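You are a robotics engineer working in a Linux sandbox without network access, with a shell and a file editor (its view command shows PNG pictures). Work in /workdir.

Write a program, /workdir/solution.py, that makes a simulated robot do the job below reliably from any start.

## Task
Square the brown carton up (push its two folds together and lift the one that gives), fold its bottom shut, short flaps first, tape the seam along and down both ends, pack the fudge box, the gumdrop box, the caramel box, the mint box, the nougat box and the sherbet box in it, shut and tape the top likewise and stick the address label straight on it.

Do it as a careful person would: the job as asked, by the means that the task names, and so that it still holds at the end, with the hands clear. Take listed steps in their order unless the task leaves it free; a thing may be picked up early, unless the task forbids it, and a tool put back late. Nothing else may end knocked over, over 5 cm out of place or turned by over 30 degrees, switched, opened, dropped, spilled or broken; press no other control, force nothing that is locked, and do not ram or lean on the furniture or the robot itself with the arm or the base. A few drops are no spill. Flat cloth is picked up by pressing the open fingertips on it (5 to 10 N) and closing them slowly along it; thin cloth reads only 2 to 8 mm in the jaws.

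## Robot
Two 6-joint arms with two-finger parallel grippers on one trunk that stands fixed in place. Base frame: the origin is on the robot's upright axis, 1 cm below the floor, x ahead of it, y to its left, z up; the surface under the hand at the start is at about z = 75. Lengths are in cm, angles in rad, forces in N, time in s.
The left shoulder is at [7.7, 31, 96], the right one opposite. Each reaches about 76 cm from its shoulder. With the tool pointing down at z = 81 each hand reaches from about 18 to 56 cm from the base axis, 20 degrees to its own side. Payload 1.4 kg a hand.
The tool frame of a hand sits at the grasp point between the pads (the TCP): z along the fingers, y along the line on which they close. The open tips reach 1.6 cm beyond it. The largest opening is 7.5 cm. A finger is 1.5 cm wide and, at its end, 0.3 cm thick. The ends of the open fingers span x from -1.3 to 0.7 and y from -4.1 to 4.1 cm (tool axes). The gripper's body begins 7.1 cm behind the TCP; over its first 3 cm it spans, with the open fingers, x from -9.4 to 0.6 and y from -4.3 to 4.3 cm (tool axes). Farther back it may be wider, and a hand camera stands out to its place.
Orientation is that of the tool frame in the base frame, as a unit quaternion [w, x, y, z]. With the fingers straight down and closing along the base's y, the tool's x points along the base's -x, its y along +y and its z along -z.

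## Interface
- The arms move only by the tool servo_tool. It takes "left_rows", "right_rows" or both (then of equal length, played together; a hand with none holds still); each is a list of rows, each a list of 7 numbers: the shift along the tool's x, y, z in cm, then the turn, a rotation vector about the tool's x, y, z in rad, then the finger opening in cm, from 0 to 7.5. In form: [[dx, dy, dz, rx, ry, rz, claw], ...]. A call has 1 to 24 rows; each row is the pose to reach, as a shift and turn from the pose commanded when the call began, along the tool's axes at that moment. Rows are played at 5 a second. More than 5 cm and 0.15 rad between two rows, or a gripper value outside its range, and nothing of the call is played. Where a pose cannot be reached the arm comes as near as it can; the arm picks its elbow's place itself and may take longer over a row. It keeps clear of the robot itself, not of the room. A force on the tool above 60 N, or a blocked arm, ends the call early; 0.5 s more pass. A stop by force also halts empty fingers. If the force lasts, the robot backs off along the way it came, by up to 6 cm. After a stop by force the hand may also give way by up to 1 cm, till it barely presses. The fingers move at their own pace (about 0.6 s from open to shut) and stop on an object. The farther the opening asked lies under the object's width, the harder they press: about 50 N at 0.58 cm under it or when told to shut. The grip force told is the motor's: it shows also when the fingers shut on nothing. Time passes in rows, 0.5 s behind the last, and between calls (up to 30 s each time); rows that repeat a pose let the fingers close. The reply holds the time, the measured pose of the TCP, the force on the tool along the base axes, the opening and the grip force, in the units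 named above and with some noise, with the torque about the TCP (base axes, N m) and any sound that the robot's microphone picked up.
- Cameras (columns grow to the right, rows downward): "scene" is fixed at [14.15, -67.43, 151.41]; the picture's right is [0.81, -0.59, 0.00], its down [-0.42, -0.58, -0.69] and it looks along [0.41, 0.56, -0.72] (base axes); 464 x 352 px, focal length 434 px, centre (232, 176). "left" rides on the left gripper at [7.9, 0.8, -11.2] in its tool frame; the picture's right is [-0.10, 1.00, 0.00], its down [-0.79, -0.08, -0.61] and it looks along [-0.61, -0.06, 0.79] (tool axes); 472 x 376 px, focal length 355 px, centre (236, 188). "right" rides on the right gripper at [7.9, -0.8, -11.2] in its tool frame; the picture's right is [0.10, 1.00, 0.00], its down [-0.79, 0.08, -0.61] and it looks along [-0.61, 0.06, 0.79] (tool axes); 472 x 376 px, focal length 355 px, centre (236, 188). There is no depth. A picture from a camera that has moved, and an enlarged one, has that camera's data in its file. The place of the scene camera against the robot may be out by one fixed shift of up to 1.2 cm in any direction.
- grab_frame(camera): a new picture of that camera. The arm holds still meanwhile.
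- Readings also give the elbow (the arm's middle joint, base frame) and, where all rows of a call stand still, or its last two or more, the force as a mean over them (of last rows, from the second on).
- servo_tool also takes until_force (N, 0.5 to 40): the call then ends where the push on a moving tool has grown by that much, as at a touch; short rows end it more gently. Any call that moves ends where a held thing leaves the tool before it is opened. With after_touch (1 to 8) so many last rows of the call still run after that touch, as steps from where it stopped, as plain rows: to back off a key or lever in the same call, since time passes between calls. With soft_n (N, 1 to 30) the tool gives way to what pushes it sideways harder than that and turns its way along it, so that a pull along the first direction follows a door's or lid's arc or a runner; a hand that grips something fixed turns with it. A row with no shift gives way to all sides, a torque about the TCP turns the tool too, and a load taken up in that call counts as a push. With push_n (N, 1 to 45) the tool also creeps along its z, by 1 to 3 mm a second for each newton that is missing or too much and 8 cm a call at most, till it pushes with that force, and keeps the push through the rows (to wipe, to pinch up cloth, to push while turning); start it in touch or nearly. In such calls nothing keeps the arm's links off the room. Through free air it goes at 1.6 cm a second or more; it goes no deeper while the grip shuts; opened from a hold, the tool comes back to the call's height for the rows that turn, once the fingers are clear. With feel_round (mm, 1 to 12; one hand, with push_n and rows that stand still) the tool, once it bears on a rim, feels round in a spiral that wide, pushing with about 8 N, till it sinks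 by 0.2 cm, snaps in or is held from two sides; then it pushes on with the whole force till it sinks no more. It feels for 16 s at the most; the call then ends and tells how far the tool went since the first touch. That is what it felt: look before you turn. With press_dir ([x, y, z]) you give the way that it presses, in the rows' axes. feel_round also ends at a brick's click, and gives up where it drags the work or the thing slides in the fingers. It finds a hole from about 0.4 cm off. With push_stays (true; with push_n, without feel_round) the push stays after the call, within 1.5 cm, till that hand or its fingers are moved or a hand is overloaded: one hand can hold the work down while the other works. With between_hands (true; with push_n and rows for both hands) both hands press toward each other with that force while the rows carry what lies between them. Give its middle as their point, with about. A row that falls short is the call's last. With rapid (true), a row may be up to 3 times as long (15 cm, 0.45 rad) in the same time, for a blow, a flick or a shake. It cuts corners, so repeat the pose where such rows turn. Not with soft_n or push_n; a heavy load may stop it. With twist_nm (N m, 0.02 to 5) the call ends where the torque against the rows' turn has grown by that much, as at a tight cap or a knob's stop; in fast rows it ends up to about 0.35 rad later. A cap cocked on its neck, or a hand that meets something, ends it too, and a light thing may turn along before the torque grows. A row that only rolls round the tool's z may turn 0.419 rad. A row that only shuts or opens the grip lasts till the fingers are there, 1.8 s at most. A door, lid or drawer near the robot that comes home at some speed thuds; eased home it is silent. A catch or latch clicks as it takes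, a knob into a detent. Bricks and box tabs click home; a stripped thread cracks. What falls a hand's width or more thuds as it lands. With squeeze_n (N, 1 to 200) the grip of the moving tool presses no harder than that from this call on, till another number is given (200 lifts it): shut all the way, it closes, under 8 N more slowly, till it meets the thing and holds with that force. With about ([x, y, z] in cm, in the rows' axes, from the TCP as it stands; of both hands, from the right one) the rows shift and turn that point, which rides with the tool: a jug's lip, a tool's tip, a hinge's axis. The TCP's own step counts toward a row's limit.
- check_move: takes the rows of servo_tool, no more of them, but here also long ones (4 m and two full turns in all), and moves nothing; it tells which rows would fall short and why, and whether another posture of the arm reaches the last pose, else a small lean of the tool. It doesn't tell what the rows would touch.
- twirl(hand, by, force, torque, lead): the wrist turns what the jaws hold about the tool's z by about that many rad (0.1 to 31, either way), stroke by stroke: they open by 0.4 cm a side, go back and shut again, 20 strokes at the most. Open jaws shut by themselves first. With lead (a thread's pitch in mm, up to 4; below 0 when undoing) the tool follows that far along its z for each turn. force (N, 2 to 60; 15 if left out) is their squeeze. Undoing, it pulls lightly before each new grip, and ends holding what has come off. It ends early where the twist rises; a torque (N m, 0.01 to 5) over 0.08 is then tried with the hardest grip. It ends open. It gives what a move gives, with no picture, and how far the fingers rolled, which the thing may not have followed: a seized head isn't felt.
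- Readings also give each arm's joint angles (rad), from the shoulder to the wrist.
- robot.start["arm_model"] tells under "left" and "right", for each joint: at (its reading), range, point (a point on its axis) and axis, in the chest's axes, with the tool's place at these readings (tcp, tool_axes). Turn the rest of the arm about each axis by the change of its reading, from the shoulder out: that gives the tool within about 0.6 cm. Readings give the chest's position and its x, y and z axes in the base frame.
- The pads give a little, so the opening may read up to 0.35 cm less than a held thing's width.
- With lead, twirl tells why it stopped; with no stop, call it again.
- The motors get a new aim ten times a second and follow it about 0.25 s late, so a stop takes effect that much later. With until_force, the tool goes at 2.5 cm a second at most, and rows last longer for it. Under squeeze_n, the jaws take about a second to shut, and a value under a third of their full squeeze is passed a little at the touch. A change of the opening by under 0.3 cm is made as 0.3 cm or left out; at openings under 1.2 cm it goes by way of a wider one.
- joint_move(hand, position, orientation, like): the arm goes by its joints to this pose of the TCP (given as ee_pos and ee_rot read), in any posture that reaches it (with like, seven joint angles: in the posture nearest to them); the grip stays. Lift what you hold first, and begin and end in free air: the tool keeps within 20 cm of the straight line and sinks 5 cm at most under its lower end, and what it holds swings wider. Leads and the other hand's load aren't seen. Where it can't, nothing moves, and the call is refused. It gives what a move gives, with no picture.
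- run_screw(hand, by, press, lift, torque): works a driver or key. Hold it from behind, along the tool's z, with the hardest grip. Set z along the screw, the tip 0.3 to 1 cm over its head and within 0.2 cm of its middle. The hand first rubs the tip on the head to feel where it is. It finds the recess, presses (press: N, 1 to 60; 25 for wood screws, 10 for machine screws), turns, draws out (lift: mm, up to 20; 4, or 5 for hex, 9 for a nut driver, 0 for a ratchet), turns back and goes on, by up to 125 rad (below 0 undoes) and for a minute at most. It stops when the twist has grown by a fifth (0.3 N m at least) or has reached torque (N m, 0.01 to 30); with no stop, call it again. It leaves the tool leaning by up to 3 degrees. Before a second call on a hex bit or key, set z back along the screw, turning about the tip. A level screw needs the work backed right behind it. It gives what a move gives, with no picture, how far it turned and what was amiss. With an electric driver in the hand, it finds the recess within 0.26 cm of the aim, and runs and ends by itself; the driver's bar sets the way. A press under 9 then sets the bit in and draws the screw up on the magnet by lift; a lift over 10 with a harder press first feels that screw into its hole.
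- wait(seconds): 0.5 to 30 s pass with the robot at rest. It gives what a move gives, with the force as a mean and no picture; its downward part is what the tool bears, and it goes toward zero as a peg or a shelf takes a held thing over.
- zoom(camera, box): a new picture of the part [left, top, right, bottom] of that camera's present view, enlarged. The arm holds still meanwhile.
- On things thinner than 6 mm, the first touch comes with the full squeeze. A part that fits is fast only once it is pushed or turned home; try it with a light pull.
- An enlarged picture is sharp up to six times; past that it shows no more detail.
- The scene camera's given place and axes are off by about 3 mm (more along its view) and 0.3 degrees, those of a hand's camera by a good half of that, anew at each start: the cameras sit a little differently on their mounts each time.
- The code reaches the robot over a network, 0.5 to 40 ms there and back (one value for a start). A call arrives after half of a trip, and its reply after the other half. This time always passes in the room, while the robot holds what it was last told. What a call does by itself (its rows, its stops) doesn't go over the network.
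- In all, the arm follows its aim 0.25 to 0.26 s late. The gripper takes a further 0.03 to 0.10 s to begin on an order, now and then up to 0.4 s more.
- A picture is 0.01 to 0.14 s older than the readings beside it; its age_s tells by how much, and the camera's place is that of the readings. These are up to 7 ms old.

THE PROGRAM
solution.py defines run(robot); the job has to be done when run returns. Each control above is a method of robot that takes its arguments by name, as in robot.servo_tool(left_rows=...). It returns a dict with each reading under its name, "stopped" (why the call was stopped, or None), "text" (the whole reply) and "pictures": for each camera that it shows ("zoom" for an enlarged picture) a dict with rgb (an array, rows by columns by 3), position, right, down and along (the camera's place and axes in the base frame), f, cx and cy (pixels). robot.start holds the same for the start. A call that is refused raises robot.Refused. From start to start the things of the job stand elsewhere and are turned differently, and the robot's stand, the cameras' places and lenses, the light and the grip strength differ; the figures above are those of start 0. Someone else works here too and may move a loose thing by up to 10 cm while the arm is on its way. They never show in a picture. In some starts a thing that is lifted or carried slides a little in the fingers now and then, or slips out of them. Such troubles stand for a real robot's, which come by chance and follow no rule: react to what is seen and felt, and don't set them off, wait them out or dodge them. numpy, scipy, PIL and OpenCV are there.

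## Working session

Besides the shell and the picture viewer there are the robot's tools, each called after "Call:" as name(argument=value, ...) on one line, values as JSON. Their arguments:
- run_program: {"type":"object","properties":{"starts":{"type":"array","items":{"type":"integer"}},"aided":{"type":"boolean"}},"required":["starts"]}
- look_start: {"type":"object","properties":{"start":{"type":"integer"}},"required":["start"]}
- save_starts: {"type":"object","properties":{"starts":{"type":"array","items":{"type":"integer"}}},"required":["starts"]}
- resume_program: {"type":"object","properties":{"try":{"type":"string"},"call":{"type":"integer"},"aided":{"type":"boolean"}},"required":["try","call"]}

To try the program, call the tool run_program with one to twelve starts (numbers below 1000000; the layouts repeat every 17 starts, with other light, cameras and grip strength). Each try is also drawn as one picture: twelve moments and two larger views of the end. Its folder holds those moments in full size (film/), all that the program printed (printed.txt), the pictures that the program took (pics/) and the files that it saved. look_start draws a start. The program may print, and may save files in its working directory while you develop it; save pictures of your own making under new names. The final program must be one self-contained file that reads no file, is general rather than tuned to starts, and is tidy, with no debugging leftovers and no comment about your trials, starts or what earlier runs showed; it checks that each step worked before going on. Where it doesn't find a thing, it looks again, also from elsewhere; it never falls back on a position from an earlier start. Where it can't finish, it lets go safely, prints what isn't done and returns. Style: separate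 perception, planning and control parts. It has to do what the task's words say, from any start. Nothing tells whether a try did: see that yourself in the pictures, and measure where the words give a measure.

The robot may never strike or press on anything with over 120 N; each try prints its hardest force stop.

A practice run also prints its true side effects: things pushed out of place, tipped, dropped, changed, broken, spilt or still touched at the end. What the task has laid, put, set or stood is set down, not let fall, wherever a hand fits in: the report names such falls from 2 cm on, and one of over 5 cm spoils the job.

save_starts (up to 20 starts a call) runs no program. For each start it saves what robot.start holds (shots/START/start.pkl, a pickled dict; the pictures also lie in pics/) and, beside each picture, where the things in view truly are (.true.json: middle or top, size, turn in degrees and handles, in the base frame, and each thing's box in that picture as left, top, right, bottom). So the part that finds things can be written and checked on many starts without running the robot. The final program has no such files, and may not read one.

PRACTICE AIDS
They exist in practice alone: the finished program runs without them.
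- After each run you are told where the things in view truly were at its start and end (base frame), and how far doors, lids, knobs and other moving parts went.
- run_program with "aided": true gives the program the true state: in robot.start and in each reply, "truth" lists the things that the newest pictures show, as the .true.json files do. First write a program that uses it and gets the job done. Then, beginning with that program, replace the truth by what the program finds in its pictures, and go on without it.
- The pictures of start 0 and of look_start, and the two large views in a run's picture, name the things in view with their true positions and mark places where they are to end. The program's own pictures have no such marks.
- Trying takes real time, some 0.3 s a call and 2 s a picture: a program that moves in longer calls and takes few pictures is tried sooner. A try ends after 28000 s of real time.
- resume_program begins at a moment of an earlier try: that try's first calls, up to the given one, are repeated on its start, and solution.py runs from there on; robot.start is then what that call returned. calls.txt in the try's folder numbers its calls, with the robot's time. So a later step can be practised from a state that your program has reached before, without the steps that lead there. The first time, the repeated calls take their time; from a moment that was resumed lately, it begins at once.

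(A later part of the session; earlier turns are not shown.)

```bash
cd /workdir && cat src/a_geometry.py src/b_arm.py src/c_things.py
```

```text
"""Erect a carton, tape its bottom, pack six boxes, tape its top and label it.

Parts: geometry, models (arms and things), perception, planning, control, and the job's steps.
Lengths are in cm and forces in N. Joint angles are in rad, all other angles in degrees.
"""
import contextlib
import itertools
from dataclasses import dataclass, field, replace

import cv2
import numpy as np
from scipy.spatial.distance import cdist
from scipy.spatial.transform import Rotation

# =============================================================================================
# Geometry. Poses are 4x4 matrices; most helpers also take stacks of their arguments.
# =============================================================================================

X, Y, UP = np.eye(3)


def sin(degrees):
    return np.sin(np.radians(degrees))


def cos(degrees):
    return np.cos(np.radians(degrees))


def bearing(vector):
    return np.degrees(np.arctan2(vector[1], vector[0]))


def wrap(degrees, period=360):
    return (degrees + period / 2) % period - period / 2


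def norm(vector):
    return np.linalg.norm(vector, axis=-1)


def unit(vector):
    vector = np.asarray(vector, float)
    return vector / np.maximum(norm(vector), 1e-9)[..., None]


def spin(axis, radians):
    """Rotation about the coordinate axis 0, 1 or 2."""
    i, j = (axis + 1) % 3, (axis + 2) % 3
    c, s = np.cos(radians), np.sin(radians)
    matrix = np.zeros(np.shape(radians) + (3, 3))
    matrix[..., axis, axis] = 1
    matrix[..., i, i], matrix[..., i, j], matrix[..., j, i], matrix[..., j, j] = c, -s, s, c
    return matrix


def pose(place=(0, 0, 0), axes=np.eye(3)):
    place = np.asarray(place, float)
    matrix = np.zeros(np.broadcast_shapes(place.shape[:-1], axes.shape[:-2]) + (4, 4))
    matrix[..., :3, :3], matrix[..., :3, 3], matrix[..., 3, 3] = axes, place, 1
    return matrix


def vec(x, y, z):
    return np.stack(np.broadcast_arrays(x, y, z), -1).astype(float)


def shift(x=0, y=0, z=0):
    return pose(vec(x, y, z))


def rot_x(degrees):
    return pose(axes=spin(0, np.radians(degrees)))


def rot_y(degrees):
    return pose(axes=spin(1, np.radians(degrees)))


def rot_z(degrees):
    return pose(axes=spin(2, np.radians(degrees)))


def twist(values):
    """Pose from a shift and a rotation vector."""
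    return pose(values[:3], Rotation.from_rotvec(values[3:], degrees=True).as_matrix())


def place_of(matrix):
    return matrix[..., :3, 3]


def inverse(matrix):
    axes = np.swapaxes(matrix[..., :3, :3], -1, -2)
    return pose(-(axes @ matrix[..., :3, 3:])[..., 0], axes)


def apply(matrix, points):
    """One point, or rows of points, taken from the pose's frame into its parent's."""
    points = np.asarray(points, float)
    if points.ndim == 1:
        return matrix[..., :3, :3] @ points + place_of(matrix)
    return points @ np.swapaxes(matrix[..., :3, :3], -1, -2) + matrix[..., None, :3, 3]


def turn_between(first, second):
    return Rotation.from_matrix(first[:3, :3].T @ second[:3, :3]).as_rotvec()


def blend(first, second, part):
    axes = first[:3, :3] @ Rotation.from_rotvec(part * turn_between(first, second)).as_matrix()
    return pose(place_of(first) + part * (place_of(second) - place_of(first)), axes)


def grid(*values):
    """Every combination of the values, as one flat array for each."""
    return [axis.ravel() for axis in np.meshgrid(*values, indexing='ij')]


CORNERS = np.array(list(itertools.product((-1., 1.), repeat=3)))
FACES = [[0, 1, 3, 2], [4, 6, 7, 5], [0, 4, 5, 1], [2, 3, 7, 6], [1, 5, 7, 3]]


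@dataclass
class Block:
    """A cuboid: the pose of its middle and half its size."""
    frame: np.ndarray
    half: np.ndarray

    def corners(self):
        return apply(self.frame, CORNERS * np.asarray(self.half)[..., None, :])

    def faces(self):
        """The four sides and the top."""
        return self.corners()[..., FACES, :]

    def distance(self, points):
        local = self.frame[:3, :3].T @ (np.reshape(points, (-1, 3)) - place_of(self.frame)).T
        beyond = np.abs(local) - np.reshape(self.half, (3, 1))
        outside = np.sqrt(np.square(np.maximum(beyond, 0)).sum(0))
        return (outside + np.minimum(beyond.max(0), 0)).reshape(np.shape(points)[:-1])


class Trouble(Exception):
    """A step could not be planned or did not turn out as it should."""


# =============================================================================================
# Model of the arms
# =============================================================================================

HANDS = ('left', 'right')
OTHER = {'left': 'right', 'right': 'left'}
SIDE = {'left': -1, 'right': 1}
JOINT_RANGE = np.array([[-2.58, -1.535, 0.035, -1.535, -1.535, -2.059],
                        [2.58, 2.059, 3.054, 1.535, 1.535, 2.059]])
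STIFFNESS = np.array([8000, 8000, 8000, 1000, 1000, 1000.])     # N cm per rad
UPPER_ARM, FOREARM, WRIST_LINK, ELBOW_SET = 26.4, 25.22, 7.4, 0.24
WRIST_TO_TOOL = np.array([4.4, 0, 16.62])
FINGERTIP = np.array([-0.3, 0, 1.6])
OPEN = 7.5
ASIDE = {hand: np.array([-1.1 * SIDE[hand], -0.4, 1.8, 1.1, 0, 0]) for hand in HANDS}
REST = {hand: np.array([-2.05 * SIDE[hand], -0.5, 1.95, 1.1, 0, 0]) for hand in HANDS}
PEDESTAL = Block(shift(2, 0, 85), np.array([15.3, 50, 4]))

# Balls (x, y, z, radius) in the tool frame that cover the hand and one shut finger.
HAND_BALLS = np.array([[-4.4, 0, -14.5, 3.3], [-4.4, 0, -11.5, 3.3], [-7, 2.6, -8.8, 2.6],
                       [-7, -2.6, -8.8, 2.6], [-1.8, 2.6, -8.8, 2.6], [-1.8, -2.6, -8.8, 2.6],
                       [1.5, 0, -12.5, 1], [3.5, 0, -12.3, 1], [5.5, 0, -12, 1], [8.3, 0, -11.7, 2]])
FINGER_BALLS = np.array([[-4.5, 1, -5.3, 2], [-1.7, 1, -4, 2], [-1, 0.8, -2, 1.5],
                         [-0.5, 0.5, -0.3, 1], [-0.3, 0.3, 1, 0.7]])
LINK_RADIUS = 3.8


def fingertip_at(point, attitude):
    """Tool pose that has the fingertip at the point."""
    return pose(point, attitude[..., :3, :3]) @ pose(-FINGERTIP)


def hand_camera(hand):
    """The camera's pose in the tool frame."""
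    along, right = unit([-0.61, 0.06 * SIDE[hand], 0.79]), unit([0.1 * SIDE[hand], 1, 0])
    right = unit(right - along * (along @ right))
    return pose([7.9, -0.8 * SIDE[hand], -11.2], np.c_[right, np.cross(along, right), along])


class Arm:
    """Kinematics of one arm, given the errors of its mount and of its joint readings."""

    def __init__(self, hand, mount_error=np.zeros(6), joint_error=np.zeros(6)):
        self.base = shift(6, -30 * SIDE[hand], 96) @ twist(mount_error)
        self.joint_error = np.radians(joint_error)

    def chain(self, joints):
        """Tool pose, and the points shoulder, elbow, wrist, hand root and wrist motor."""
        q = np.moveaxis(joints + self.joint_error, -1, 0)
        swing = self.base[:3, :3] @ spin(2, q[0])
        shoulder = place_of(self.base) + 2 * swing[..., 0]
        elbow = shoulder + UPPER_ARM * (swing @ spin(1, q[1]))[..., 2]
        wrist = elbow + FOREARM * (swing @ spin(1, q[1] + q[2] - ELBOW_SET))[..., 2]
        link = swing @ spin(1, q[1] + q[2] + q[3])
        root = wrist + WRIST_LINK * link[..., 2]
        axes = link @ spin(0, q[4]) @ spin(2, q[5])
        return pose(root + axes @ WRIST_TO_TOOL, axes), (shoulder, elbow, wrist, root, root - 6.5 * link[..., 0])

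    def tool(self, joints):
        return self.chain(joints)[0]

    def solve(self, tool):
        """Joint readings for a tool pose, and the margin to their limits (below 0: out of reach)."""
        local = inverse(self.base) @ tool
        root = apply(local, -WRIST_TO_TOOL)
        swing = np.arctan2(root[..., 1], root[..., 0])
        axes = spin(2, -swing) @ local[..., :3, :3]
        pitch = np.arctan2(axes[..., 0, 2], axes[..., 2, 2]) % (2 * np.pi)
        out = norm(root[..., :2]) - 2 - WRIST_LINK * np.sin(pitch)
        up = root[..., 2] - WRIST_LINK * np.cos(pitch)
        span = np.hypot(out, up)
        bend = np.arccos(np.clip((span ** 2 - UPPER_ARM ** 2 - FOREARM ** 2) / (2 * UPPER_ARM * FOREARM), -1, 1))
        lean = np.arctan2(out, up) - np.arctan2(FOREARM * np.sin(bend), UPPER_ARM + FOREARM * np.cos(bend))
        joints = np.stack([swing, lean, bend + ELBOW_SET, pitch - lean - bend - ELBOW_SET,
                           -np.arcsin(np.clip(axes[..., 1, 2], -1, 1)),
                           np.arctan2(axes[..., 1, 0], axes[..., 1, 1])], -1) - self.joint_error
        margin = np.minimum(joints - JOINT_RANGE[0], JOINT_RANGE[1] - joints).min(-1)
        return joints, np.minimum(margin, (UPPER_ARM + FOREARM - span) / 10)

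    def balls(self, joints, gap, load=None):
        """Middles and radii of balls that cover the load, arm and hand; the fingertips come last."""
        tool, (shoulder, elbow, wrist, root, motor) = self.chain(joints)
        parts = np.linspace(0.2, 1, 5)
        links = np.stack([shoulder + part * (elbow - shoulder) for part in parts[1:]]
                         + [elbow + part * (wrist - elbow) for part in parts] + [root, motor], -2)
        finger = FINGER_BALLS + [0, gap / 2, 0, 0]
        fingers = np.stack([finger, finger * [1, -1, 1, 1]], 1).reshape(-1, 4)
        local = np.vstack(([] if load is None else [load]) + [HAND_BALLS, fingers])
        return (np.concatenate([links, apply(tool, local[:, :3])], -2),
                np.r_[np.full(links.shape[-2], LINK_RADIUS), local[:, 3]])

    def swept(self, tools, gap=0., load=None):
        """The balls of all these tool poses together."""
        middles, radii = self.balls(self.solve(np.reshape(tools, (-1, 4, 4)))[0], gap, load)
        return middles.reshape(-1, 3), np.tile(radii, len(middles))

    def exerting(self, tool, *forces):
        """The pose to aim at so that the soft arm, stopped at `tool`, exerts each (force, tool point)."""
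        joints = self.solve(tool)[0]
        nudged = self.tool(joints + 1e-5 * np.eye(7, 6, -1))
        torques = sum((apply(nudged[1:], point) - apply(nudged[0], point)) / 1e-5 @ force for force, point in forces)
        return self.tool(joints + torques / STIFFNESS)


# =============================================================================================
# Models of the things
# =============================================================================================

CARD = 0.3          # thickness of the carton's card
FLAPS = 'NRFL'      # near, right, far and left, as the robot sees them; N and F are the long ones


def rectangle(length, width):
    return CORNERS[FACES[-1]] * [length / 2, width / 2, 0]


@dataclass(frozen=True)
class Thing:
    """Something on the table. While it is being looked for, its fields may be arrays of guesses."""
    x: float
    y: float
    table: float
    yaw: float
    scale: float = 1.

    frame = property(lambda self: shift(self.x, self.y, self.table) @ rot_z(self.yaw))
    place = property(lambda self: vec(self.x, self.y, self.table))

    def point(self, along, across, up):
        return self.place + (self.frame[..., :3, :3] @ vec(along, across, up)[..., None])[..., 0]

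    def way(self, along, across, up):
        return self.point(along, across, up) - self.place

    def moved_to(self, frame):
        return replace(self, x=frame[0, 3], y=frame[1, 3], yaw=bearing(frame[:3, 0]))

    def is_near(self, other, distance, angle):
        return norm(self.place - other.place) < distance and abs(self.yaw - other.yaw) < angle

    def patch(self, along, across, step=3.):
        """Points just over the table that cover a rectangle, given by its limits in this thing's frame."""
        spans = [np.linspace(*limits, int(np.ptp(limits) / step) + 2) for limits in (along, across)]
        return apply(self.frame, vec(*grid(*spans), 1.5))


@dataclass(frozen=True)
class Carton(Thing):
    """The carton. Its frame is on the table under its middle, x along its length to the right.

    The flap angles are those of the end that is worked on, from 0 (open) to 90 (shut). That end is
    on top, or faces the robot while the carton is lying.
    """
    corner: float = 2.          # angle between the walls: 0 flat, 90 square
    N: float = 0.
    R: float = 0.
    F: float = 0.
    L: float = 0.
    lying: bool = True
    other_end_shut: bool = False

    length = property(lambda self: 24.0 * self.scale)       # inside measures
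    width = property(lambda self: 17.0 * self.scale)
    wall = property(lambda self: 10.1 * self.scale)
    flap = property(lambda self: self.width / 2)
    rim = property(lambda self: self.wall + (CARD / 2 if self.other_end_shut else self.flap))
    top = property(lambda self: self.rim + CARD / 2)        # of the shut long flaps
    end = property(lambda self: self.length / 2 + CARD)     # x of the right wall's outside

    def span(self, name):
        return self.length if name in 'NF' else self.width

    def opened_to(self, corner):
        """The lying carton after its walls have swung up, the lowest one staying in place."""
        moved = self.frame @ shift(self.width / 2 * (cos(corner) - cos(self.corner)))
        return replace(self.moved_to(moved), corner=corner)

    def hinge(self, name):
        """Frame in the middle of a flap's crease: x along it, y inward, z along the open flap."""
        tube = self.frame
        if self.lying:
            whole = self.rim + self.flap
            tube = tube @ shift(0, whole / 2, CARD + self.width / 2 * sin(self.corner)) @ rot_x(90)
        if name in 'FL':
            tube = tube @ rot_z(180)
        if name in 'NF':
            middle = shift(-self.width / 2 * cos(self.corner), -self.width / 2 * sin(self.corner), self.rim)
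        else:
            middle = shift(self.length / 2, 0, self.rim - CARD) @ rot_z(self.corner)
        return tube @ middle @ shift(y=-CARD / 2)

    def flap_frame(self, name, angle=None):
        return self.hinge(name) @ rot_x(-np.asarray(getattr(self, name) if angle is None else angle))

    def panels(self):
        """Frame, half width and half height of the four walls and then of the four flaps."""
        heights = [self.rim if name in 'NF' else self.rim - 1.5 * CARD for name in FLAPS]
        walls = [(self.hinge(name) @ shift(z=-height / 2), self.span(name) / 2, height / 2)
                 for name, height in zip(FLAPS, heights)]
        return walls + [(self.flap_frame(name) @ shift(z=self.flap / 2), self.span(name) / 2 - CARD, self.flap / 2)
                        for name in FLAPS]

    def faces(self):
        outsides = [apply(frame, vec(wide, CARD / 2, high)[..., None, :] * CORNERS[FACES[2]])
                    for frame, wide, high in self.panels()]
        return np.stack(np.broadcast_arrays(*outsides), -3)

    def blocks(self, without=''):
        return [Block(frame, vec(wide, CARD / 2, high))
                for name, (frame, wide, high) in zip('....' + FLAPS, self.panels()) if name not in without]


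@dataclass(frozen=True)
class Box(Thing):
    """A box of sweets, with x along its longer side on the table."""
    shape: tuple = (7.5, 5., 3.)

    size = property(lambda self: np.multiply.outer(self.scale, self.shape))
    middle = property(lambda self: self.frame @ shift(z=self.size[..., 2] / 2))

    def blocks(self):
        return [Block(self.middle, self.size / 2)]

    def faces(self):
        return self.blocks()[0].faces()


# In the order of packing: the usual size, the hue of the box and that of the band on it.
BOXES = {'fudge': ((8.0, 5.2, 3.4), 55, -55), 'gumdrop': ((7.8, 5.0, 2.8), 0, -88),
         'caramel': ((7.5, 5.0, 3.25), -53, -130), 'mint': ((7.05, 4.55, 2.2), -128, 0),
         'nougat': ((8.0, 4.45, 2.8), 128, 0), 'sherbet': ((7.25, 4.8, 3.0), -87, -87)}
PLAINEST_FIRST = ('fudge', 'nougat', 'sherbet', 'caramel', 'mint', 'gumdrop')   # whose hue is on no other box


@dataclass(frozen=True)
class Gun(Thing):
    """The tape gun on its side. Its own frame is at the handle's end, in the middle of the tape's width."""
    HALF_WIDTH = 2.9
    ROLLER, ROLLER_RADIUS = np.array([29.45, -3.3, 0]), 1.25
    ROLL = np.array([19.2, 2.5, 0])
    WEIGHT, WEIGHT_AT = 4.3, np.array([18.5, 1, 0])
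    BALLS = np.array([[1, 0, 0, 1.7], [4, 0, 0, 1.7], [7, 0, 0, 1.7], [21.6, 2.5, 0, 3.4], [16.8, 2.5, 0, 3.4],
                      [19.2, 4.9, 0, 3.4], [19.2, 0, 0, 3.4], [25, -1.5, 0, 3], [28.6, -2, 0, 2.7]])

    own_frame = property(lambda self: self.frame @ shift(z=self.HALF_WIDTH))

    def blocks(self):
        return [Block(self.own_frame @ shift(6.2, 0, -0.7), vec(6.2, 1.1, 1.9)),
                Block(self.own_frame @ shift(19.2, 2.3), vec(5.3, 5.5, 2.9)),
                Block(self.own_frame @ shift(27.5, -1.5), vec(3.2, 3.1, 2.9))]

    def faces(self):
        """The red parts: the handle and the hub of the roll."""
        hub = self.own_frame[..., None, :, :] @ pose(self.ROLL + 2.5 * UP) @ rot_z(np.arange(0, 180, 30))
        return np.concatenate([self.blocks()[0].faces(), apply(hub, rectangle(7.4, 2))], -3)


@dataclass(frozen=True)
class Label(Thing):
    """The label, with x along it away from the end that overhangs its feeder."""
    height: float = 7.5
    LENGTH, WIDTH = 11.4, 7.6

    def blocks(self):
        return [Block(self.frame @ shift(2.6, 0, self.height / 2), vec(5.9, 6, self.height / 2)),
                Block(self.frame @ shift(z=self.height), vec(self.LENGTH / 2, self.WIDTH / 2, 0.5))]

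    def faces(self):
        return apply(self.frame @ shift(z=self.height), rectangle(self.LENGTH, self.WIDTH))[..., None, :, :]


@dataclass(frozen=True)
class Board(Thing):
    """The leaning board with the instructions. Its frame is on its front edge, x away from the robot."""

    def blocks(self):
        return [Block(self.frame @ rot_y(28) @ shift(10, 0, 15), vec(10, 26, 15)),
                Block(self.frame @ shift(30, 0, 40), vec(10, 90, 40))]


@dataclass
class Workplace:
    """Where everything was last seen. The table's edges have their x pointing off it."""
    carton: Carton = None
    gun: Gun = None
    label: Label = None
    board: Board = None
    boxes: dict = field(default_factory=dict)
    edges: list = field(default_factory=list)

    table = property(lambda self: self.carton.table)

    def things(self, *without):
        things = [self.carton, self.gun, self.label, self.board, *self.boxes.values()]
        return [thing for thing in things if thing and not any(thing is other for other in without)]

    def inside_edges(self, points):
        return np.min([(edge.place - points) @ edge.way(1, 0, 0) for edge in self.edges], 0)


def distance_to(things, points):
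    return np.min([np.full(points.shape[:-1], 99.)]
                  + [block.distance(points) for thing in things for block in thing.blocks()], 0)
```

```bash
cd /workdir && cat src/f_planning.py src/g_plans.py
```

```text
# =============================================================================================
# Planning: postures and routes that keep clear of things
# =============================================================================================

ATTITUDES = pose(axes=Rotation.random(24000, random_state=1).as_matrix())
ATTITUDES = ATTITUDES[ATTITUDES[:, 2, 2] < 0.1]         # the fingers never need to point up
TRUNK = Block(shift(0, 0, 135), np.array([7, 7, 45]))


@dataclass(frozen=True)
class Room:
    """What an arm has to keep clear of. Only the fingers may touch what is `grasped`."""
    table: float
    blocks: tuple = ()
    grasped: tuple = ()
    balls: tuple = ()

    def plus(self, blocks=(), grasped=()):
        return replace(self, blocks=self.blocks + tuple(blocks), grasped=self.grasped + tuple(grasped))

    def clearances(self, middles, radii):
        """For each ball."""
        distance = middles[..., 2] - self.table
        for block in (PEDESTAL, TRUNK, *self.blocks):
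            distance = np.minimum(distance, block.distance(middles))
        unfingered = np.s_[..., :-2 * len(FINGER_BALLS)]
        for block in self.grasped:
            distance[unfingered] = np.minimum(distance, block.distance(middles))[unfingered]
        return np.minimum(distance - radii, self.apart(middles, radii) - 1 if self.balls else np.inf)

    def apart(self, middles, radii):
        """For each ball, how far it is from the other arm."""
        return (cdist(middles.reshape(-1, 3), self.balls[0]) - self.balls[1]).min(-1).reshape(middles.shape[:-1]) - radii


def rate_paths(arm, paths, rooms, gap, touching=2, load=None):
    """Comfort of each path of tool poses: its joint margin, or less where it passes close to a thing.

    `rooms` is one room, or one for each pose. The last `touching` balls of the fingers may touch.
    """
    joints, margins = arm.solve(paths)
    comfort = np.minimum(margins.min(-1), 0.35)
    comfort[np.abs(np.diff(joints, axis=-2, prepend=joints[:, :1])).max((-1, -2)) > 2] = -1
    for index in range(paths.shape[1]):
        room = rooms[index] if isinstance(rooms, list) else rooms
        alive = comfort > 0
        if not alive.any():
            break
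        clearances = room.clearances(*arm.balls(joints[alive, index], gap, load))[:, :-touching or None]
        comfort[alive] = np.minimum(comfort[alive], 0.15 + 0.2 * clearances.min(-1))
    return np.where(comfort > 0, comfort, -np.inf)


def best_of(comfort, what):
    if not np.isfinite(comfort).any():
        raise Trouble(f'no way to {what}')
    return int(np.argmax(comfort))


def plan_route(arm, start, goal, room, gap, load):
    """Joint postures from start to goal that keep 3 cm clear, less only near ends that are closer."""
    ends = np.array([start, goal])
    end_places = place_of(arm.tool(ends))
    end_clearances = room.clearances(*arm.balls(ends, gap, load))

    def slack(corners):
        parts = (1 - np.cos(np.linspace(0, np.pi, 22)))[:, None] / 2
        joints = corners[:, :-1, None] + parts * np.diff(corners, axis=1)[:, :, None]
        tool, (shoulder, _, _, root, _) = arm.chain(joints)
        away = norm(place_of(tool)[..., None, :] - end_places)
        wanted = np.minimum(3, (end_clearances - 0.3 + 0.2 * away[..., None]).min(-2))
        wanted = np.minimum(wanted, 1 + 0.2 * away.min(-1, keepdims=True))
        ahead = ((root - shoulder) * unit(shoulder - place_of(arm.base))).sum(-1) - 6
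        return np.minimum((room.clearances(*arm.balls(joints, gap, load)) - wanted).min(-1), ahead).min((1, 2))

    dice = np.random.default_rng(0)
    best = np.linspace(start, goal, 4)
    best_slack = slack(best[None])[0]
    for attempt, spread in enumerate(np.linspace(0.15, 1, 24)):
        if best_slack >= 0:
            break
        if attempt % 3 == 2:
            middles = best[1:3] + dice.normal(0, 0.1, (40, 2, 6))
        else:
            parts = dice.uniform([[0], [0.6]], [[0.4], [1]], (40, 2, 1))
            lift = dice.uniform(0, 1.5 * spread, (40, 1, 1)) * [0, -0.6, -0.4, 0.3, 0, 0]
            middles = start + parts * (goal - start) + lift + dice.normal(0, 0.4 * spread, (40, 2, 6))
        middles = np.clip(middles, JOINT_RANGE[0] + [0.5, 0.6, 0.5, 0.1, 0.1, 0.1], JOINT_RANGE[1] - [0.5, *[0.1] * 5])
        corners = np.concatenate([np.tile(start, (40, 1, 1)), middles, np.tile(goal, (40, 1, 1))], 1)
        slacks = slack(corners)
        index = np.argmax(100 * np.minimum(slacks, 0) - norm(np.diff(corners, axis=1)).sum(1))
        if slacks[index] > best_slack:
            best, best_slack = corners[index], slacks[index]
    if best_slack < -1:
        raise Trouble('no clear route for the arm')
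    return np.vstack([np.linspace(first, second, int(np.abs(second - first).max() / 0.01) + 2)
                      for first, second in zip(best, best[1:])])


def viewpoints(hand, arm, target, distances, room, steepness=45):
    """Postures from which the hand's camera looks past the fingertips at the target."""
    camera = hand_camera(hand)
    sight = ATTITUDES[:, :3, :3] @ camera[:3, :3] @ unit([0, -0.2, 1])
    steep = sight[:, 2] < -sin(steepness)
    ranges = np.random.default_rng(0).uniform(*distances, (steep.sum(), 1))
    tools = pose(target - sight[steep] * ranges, ATTITUDES[steep, :3, :3]) @ pose(-place_of(camera))
    joints, margins = arm.solve(tools)
    joints = joints[(margins > 0.12) & (np.abs(joints[:, 0]) < 1.3) & (joints[:, 1] > -0.3)]
    return joints[room.clearances(*arm.balls(joints, OPEN)).min(-1) > 3.5]


def spread_out(choices, start):
    """One posture from each set, all as unlike as can be, in an order that is short to travel."""
    chosen = [start]
    for joints in choices:
        if len(joints):
            chosen.append(joints[norm((joints[:, None] - chosen) * [1, 1, 1, 1, 1, 0.5]).min(1).argmax()])
    tour, left = chosen[:1], chosen[1:]
    while left:
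        tour.append(left.pop(int(np.argmin(norm(left - tour[-1])))))
    return tour[1:]


def room_of(place, *without):
    return Room(place.table, tuple(block for thing in place.things(*without) for block in thing.blocks()))


def plan_stroke(arm, points, rooms, pointing, gap=0., steadiness=3.):
    """Poses that lead the fingertip through the points, each clear of its room, with little turning."""
    attitudes = ATTITUDES[ATTITUDES[:, :3, 2] @ unit(pointing) > 0.1]
    stages = []
    for point, room in zip(points, rooms):
        joints, margins = arm.solve(fingertip_at(point, attitudes))
        index = np.flatnonzero(margins > 0.04)
        clearance = room.clearances(*arm.balls(joints[index], gap))[:, :-2].min(-1, initial=0.8)
        index, clearance = index[clearance > -0.8], clearance[clearance > -0.8]
        if not len(index):
            raise Trouble('the fingertip cannot get to where it has to push')
        worth = 4 * np.minimum(margins[index], 0.3) + 2 * clearance + 0.7 * attitudes[index, :3, 2] @ unit(pointing)
        best = np.argsort(-worth)[:900]
        stages.append((joints[index[best]], worth[best]))
    total, steps = stages[0][1], []
    for (before, _), (after, worth) in zip(stages, stages[1:]):
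        options = total[:, None] - steadiness * cdist(before, after, 'sqeuclidean')
        total = options.max(0) + worth
        steps.append(options.argmax(0))
    picks = [total.argmax()]
    for step in steps[::-1]:
        picks.append(step[picks[-1]])
    return arm.tool(np.array([joints[pick] for (joints, _), pick in zip(stages, picks[::-1])]))


# =============================================================================================
# Planning: where to work, and how to take hold of each thing
# =============================================================================================

def from_above(tools, height):
    """Paths that come straight down to the tool poses."""
    return np.stack([shift(z=height) @ tools, tools], -3)


def gun_grasp(hanging):
    """The tool in the gun's frame: plainly from above, or the other way round so that the gun can hang."""
    return shift(10, 0, -0.8) @ (rot_y(165) @ rot_z(180) if hanging else rot_y(175))


def gun_load(grasp):
    return np.c_[apply(inverse(grasp), Gun.BALLS[:, :3]), Gun.BALLS[:, 3]]


def gun_on_seam(carton, along, up, dip):
    """The gun's pose with its roller at this place in the seam's plane; at a dip of 90 it hangs plumb."""
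    return carton.frame @ shift(along, 0, up) @ rot_x(90) @ rot_z(-dip) @ pose(-Gun.ROLLER)


TAB = 5.5                           # how far the tape goes down each end
FIRST_DIP, LAST_DIP = 105, 46


def plan_work_spot(arm, place):
    """Where the standing carton is on the table and the gun can go along all of its seam."""
    x, y, yaw = grid(np.arange(38, 53, 1.5), np.arange(-20, 9, 2), np.arange(-65, -39, 5))
    spots = Carton(x, y, place.table, yaw, place.carton.scale, corner=90, lying=False)
    reach = spots.end + Gun.ROLLER_RADIUS
    grasp = gun_grasp(hanging=True)
    keys = [(along, top + up, dip) for top in (spots.top, spots.wall)
            for along, up, dip in ((reach + 2, -TAB, FIRST_DIP), (reach, 3, FIRST_DIP), (0, 3, 75), (-reach, 3, LAST_DIP),
                                   (-reach - 1, -TAB, LAST_DIP))]
    paths = np.stack([gun_on_seam(spots, *key) @ grasp for key in keys], 1)
    room = room_of(place, place.carton, place.gun, *place.boxes.values())
    comfort = np.minimum(*(rate_paths(arm, half, room, 2.2, 0, gun_load(grasp)) for half in np.split(paths, 2, 1)))
    ground = spots.patch((-12.5, 12.5), (-9, 9))
    space = np.minimum(place.inside_edges(ground).min(1) + 3, distance_to([place.label, place.board], ground).min(1))
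    merit = comfort + 0.05 * np.minimum(space, 7) - 0.004 * np.hypot(x - 42, y + 9) - 0.003 * np.abs(yaw + 52)
    return spots.moved_to(spots.frame[best_of(merit, 'tape the carton anywhere on the table')])


def plan_gun_rest(arm, place, spot):
    """Where the gun can lie out of the way, turned so that either grasp reaches it."""
    x, y, yaw = grid(np.arange(12, 42, 2), np.arange(-76, -44, 2), np.arange(0, 80, 6))
    guns = replace(place.gun, x=x, y=y, yaw=yaw)
    room = room_of(place, place.gun)
    comfort = np.minimum(*(rate_paths(arm, from_above(guns.own_frame @ gun_grasp(hanging), 11), room, OPEN)
                           for hanging in (False, True)))
    ground = np.concatenate([guns.patch((0, 13), (-1, 1)), guns.patch((14, 31), (-4.5, 7.5))], 1)
    merit = (comfort + 0.1 * np.minimum(place.inside_edges(guns.patch((11, 27), (-2, 5))).min(1), 5)
             + 0.1 * np.minimum(distance_to(place.things(place.gun), ground).min(1), 4)
             + 0.015 * np.minimum(norm(ground - spot.point(14, 0, 0)).min(1), 22)
             - 0.004 * norm(guns.point(15, 0, 0) - place.gun.point(15, 0, 0)))
    return guns.moved_to(guns.frame[best_of(merit, 'lay the tape gun down within reach')])


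def plan_squaring_spot(place, spot):
    """Where to slide the flat carton, with room at both folds for a finger."""
    carton = place.carton
    x, y, yaw = grid(np.arange(38, 52, 1.5), np.arange(-22, 12, 2), np.arange(-100, -74, 5))
    ways = [replace(carton, x=carton.x + part * (x - carton.x), y=carton.y + part * (y - carton.y),
                    yaw=carton.yaw + part * (yaw - carton.yaw)) for part in (0.2, 0.5, 0.8, 1)]
    fixed, goals = [place.label, place.gun, place.board], ways[-1]
    space = [distance_to(fixed, way.patch((-21, 21), (-14, 14))).min(1) for way in ways]
    merit = (np.minimum(np.min(space, 0), 2) + np.minimum(space[-1], 4)
             + np.minimum(distance_to(fixed, goals.point(22, 0, 1.5)), 7)
             + np.minimum(place.inside_edges(goals.patch((-21, 4), (-14, 14))).min(1), 0)
             - 0.1 * np.hypot(x - spot.x + 1, y - spot.y) - 0.05 * np.abs(yaw + 87))
    return goals.moved_to(goals.frame[merit.argmax()])


def fold_touch(carton, hand, pitch, corner=0., up=0., out=0.):
    """A fingertip at the lying carton's left fold, or at its right one as that swings up to `corner`."""
    half = (carton.length + carton.width * cos(carton.corner)) / 2
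    along = -half - CARD - out if hand == 'left' else carton.length - half + carton.width * cos(corner) + 2 * CARD + out
    height = up + (hand == 'right') * carton.width * sin(corner)
    lean = np.maximum(10, 0.8 * (corner - 40)) if hand == 'left' else 15 + np.clip(0.1 * (corner - 20), 0, 7)
    return fingertip_at(carton.point(along, 0, height), carton.frame @ rot_y(-lean) @ rot_z(90) @ rot_y(180 - pitch))


def plan_fold_pitch(arm, hand, cartons, corners, room):
    """The forward pitch at which a hand keeps its fold within reach."""
    pitches = np.arange(-10, 51, 5)
    paths = np.stack([fold_touch(carton, hand, pitches, corner, up, 1.5)
                      for carton in cartons for corner in corners for up in (4, 0.5)], 1)
    return pitches[best_of(rate_paths(arm, paths, room, 0) - 0.003 * np.abs(pitches - 15), 'reach the carton\'s fold')]


def flap_pinch(carton, name, along, slant, flip, depth, angle=None):
    """The tool with its pads on both faces of a flap, the fingers slanting along its crease."""
    return carton.flap_frame(name, angle) @ shift(along, 0, carton.flap - depth) @ rot_y(180 - slant) @ rot_z(flip)


PINCH_GAP = 4.5


def plan_pinch(arm, name, states, room, middling=0.004):
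    """Poses of a pinch that holds a flap through states of the carton; the first and last are clear of it.

    A state is a pair: a motion of the whole carton, and the carton that it is applied to.
    """
    half = states[0][1].span(name) / 2 - 2.5
    along, slant, flip, depth = grid(np.linspace(-half, half, 9), np.arange(-80, 81, 8), [0, 180], [1.2, 2.2])
    pinches = [motion @ flap_pinch(carton, name, along, slant, flip, depth) for motion, carton in states]
    rooms = []
    for motion, carton in states:
        blocks = [Block(motion @ block.frame, block.half) for block in carton.blocks()]
        flap = blocks.pop(4 + FLAPS.index(name))
        rooms.append(room.plus(blocks, [flap]))
    comfort, ends = rate_paths(arm, np.stack(pinches, 1), rooms, 0, 0), []
    for end in (0, -1):
        (motion, carton), flap = states[end], rooms[end].grasped[-1]
        below = (pinches[end][:, :3, :3] @ FINGER_BALLS[:, :3].T).swapaxes(1, 2) @ -flap.frame[:3, 2] + FINGER_BALLS[:, 3]
        ends.append(motion @ flap_pinch(carton, name, along, slant, flip, -1.2 - below.max(1)))
        comfort = np.minimum(comfort, rate_paths(arm, np.stack([ends[-1], pinches[end]], 1), rooms[end], PINCH_GAP, 0) + 0.05)
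    best = best_of(comfort - middling * np.abs(along) - 0.001 * np.abs(slant) + 0.06 * depth, 'pinch the flap')
    return np.array([tools[best] for tools in (ends[0], *pinches, ends[1])])


def folding(carton, name, angle):
    """States of the carton while one flap is folded to the angle."""
    return [(np.eye(4), replace(carton, **{name: now})) for now in np.linspace(getattr(carton, name), angle, 5)]


def standing_up(lying, goal, bend):
    """States of a lying carton that is lifted by its upper flap, set on an edge, and tipped upright at the goal."""
    upright, half_width = replace(lying, lying=False), lying.width / 2 + CARD
    first = lying.frame @ shift(y=lying.flap / 2 - lying.rim / 2)
    last = goal.frame @ shift(y=-half_width)
    states = [(np.eye(4), replace(lying, F=-bend))]
    for tilt, part, lift in ((75, 0, 1), (60, 0.15, 2.5), (50, 0.6, 2.5), (43, 1, 2), (43, 1, -0.2), (30, 1, -0.2),
                             (15, 1, -0.1), (0, 1, 0)):
        tipped = rot_x(tilt) @ shift(y=half_width)
        swing = min(0, apply(tipped, [0, half_width, lying.rim])[1])
        motion = blend(first, last, part) @ shift(0, -swing, lift) @ tipped
        states.append((motion @ inverse(upright.frame), replace(upright, F=-bend * tilt / 90)))
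    return states


def box_grasps(box, along, pitch, flip, roll=0, skew=0):
    """Tool poses in the box's frame, as low as the table lets the fingertips go."""
    low = 0.6 + 1.6 * cos(pitch) + 1.1 * np.abs(sin(pitch)) + 4 * np.abs(sin(roll))
    return shift(along, 0, np.maximum(low, box.size[2] - 1)) @ rot_z(flip + skew) @ rot_x(roll) @ rot_y(180 + pitch)


def box_load(box, in_tool):
    """Balls that cover a box whose frame has this pose in the tool's."""
    radius = box.size[2] / 2
    return np.c_[apply(in_tool, rectangle(*np.abs(box.size[:2] - 2 * radius)) + radius * UP), np.full(4, radius + 0.3)]


def plan_transfer(arms, box, goals, merits, room, goal_room, release, height):
    """The hand, the goal frame, and the poses at which to take the box and to set it down there."""
    along, pitch, flip = grid(np.linspace(-1, 1, 5) * (box.size[0] / 2 - 1.5), np.arange(-80, 81, 10), [0, 180])
    roll, skew = grid([0, -10, 10], [0, -8, 8, -16, 16, -24, 24])
    picks = box.frame @ box_grasps(box, along[:, None], pitch[:, None], flip[:, None], roll, skew)
    plans = []
    for hand, arm in arms.items():
        comfort = rate_paths(arm, from_above(picks.reshape(-1, 4, 4), 5), room.plus(grasped=box.blocks()), OPEN, 0)
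        comfort = comfort.reshape(picks.shape[:2]) - 0.012 * np.abs(roll) - 0.0003 * skew ** 2
        usable = np.flatnonzero(np.isfinite(comfort).any(1))
        if len(usable):
            puts = goals[:, None] @ box_grasps(box, along[usable], pitch[usable], flip[usable])
            ease = rate_paths(arm, from_above(puts.reshape(-1, 4, 4), height), goal_room, release, 0).reshape(len(goals), -1)
            merit = ease + merits[:, None] + (comfort.max(1) - 0.025 * np.abs(along) - 0.0007 * np.abs(pitch))[usable]
            goal, index = np.unravel_index(merit.argmax(), merit.shape)
            plans.append((merit.max(), hand, goals[goal], picks[usable[index], comfort[usable[index]].argmax()],
                          puts[goal, index]))
    return plans[best_of(np.array([plan[0] for plan in plans]), 'move the box')][1:]


def free_spots(box, place, busy):
    """Frames at the left hand's side where the box is clear of the busy ground, and the merit of each."""
    x, y, turn = grid(np.arange(22, 62, 2), np.arange(8, 62, 2), [-50, -25, 0, 25, 50])
    boxes = replace(box, x=x, y=y, yaw=bearing([x - 6, y - 30]) + turn)
    ground = boxes.patch((-4, 4), (-4, 4), 4)
    space = distance_to(place.things(box), ground).min(1)
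    apart = cdist(boxes.place, busy).min(1) - 5
    merit = 0.04 * np.minimum(space, 2.5) + 0.02 * np.minimum(apart, 6) - 0.006 * np.abs(np.hypot(x - 6, y - 30) - 36)
    merit[(space < 0.5) | (apart < 0) | (place.inside_edges(boxes.place) < 6)] = -np.inf
    best = np.argsort(-merit)[:80]
    return boxes.frame[best], merit[best]


def plan_flap_pushes(arms, flaps, states, forces, room, spread=0., free=None):
    """For each hand, aims for its shut fingertip that push its flap through the states with these forces.

    In the first state the tips hover before the flaps, which then still stand as in the carton `free`.
    """
    rooms, aims = [room.plus(state.blocks()) for state in [free or states[0], *states[1:]]], {}
    for hand, name in flaps.items():
        arm, frames = arms[hand], [state.flap_frame(name) for state in states]
        aside = SIDE[hand] * np.broadcast_to(spread, len(states))
        points = [apply(frame, [0, -0.35, 6.6]) + states[0].way(along, 0, 0) for frame, along in zip(frames, aside)]
        tools = plan_stroke(arm, points, rooms, states[0].way(-0.5 * SIDE[hand], 0, -1))
        aims[hand] = np.array([arm.exerting(tool, (force * frame[:3, 1], FINGERTIP))
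                               for tool, force, frame in zip(tools, forces, frames)])
        rooms = [replace(each, balls=arm.balls(arm.solve(tool)[0], 0)) for each, tool in zip(rooms, tools)]
    return aims
```

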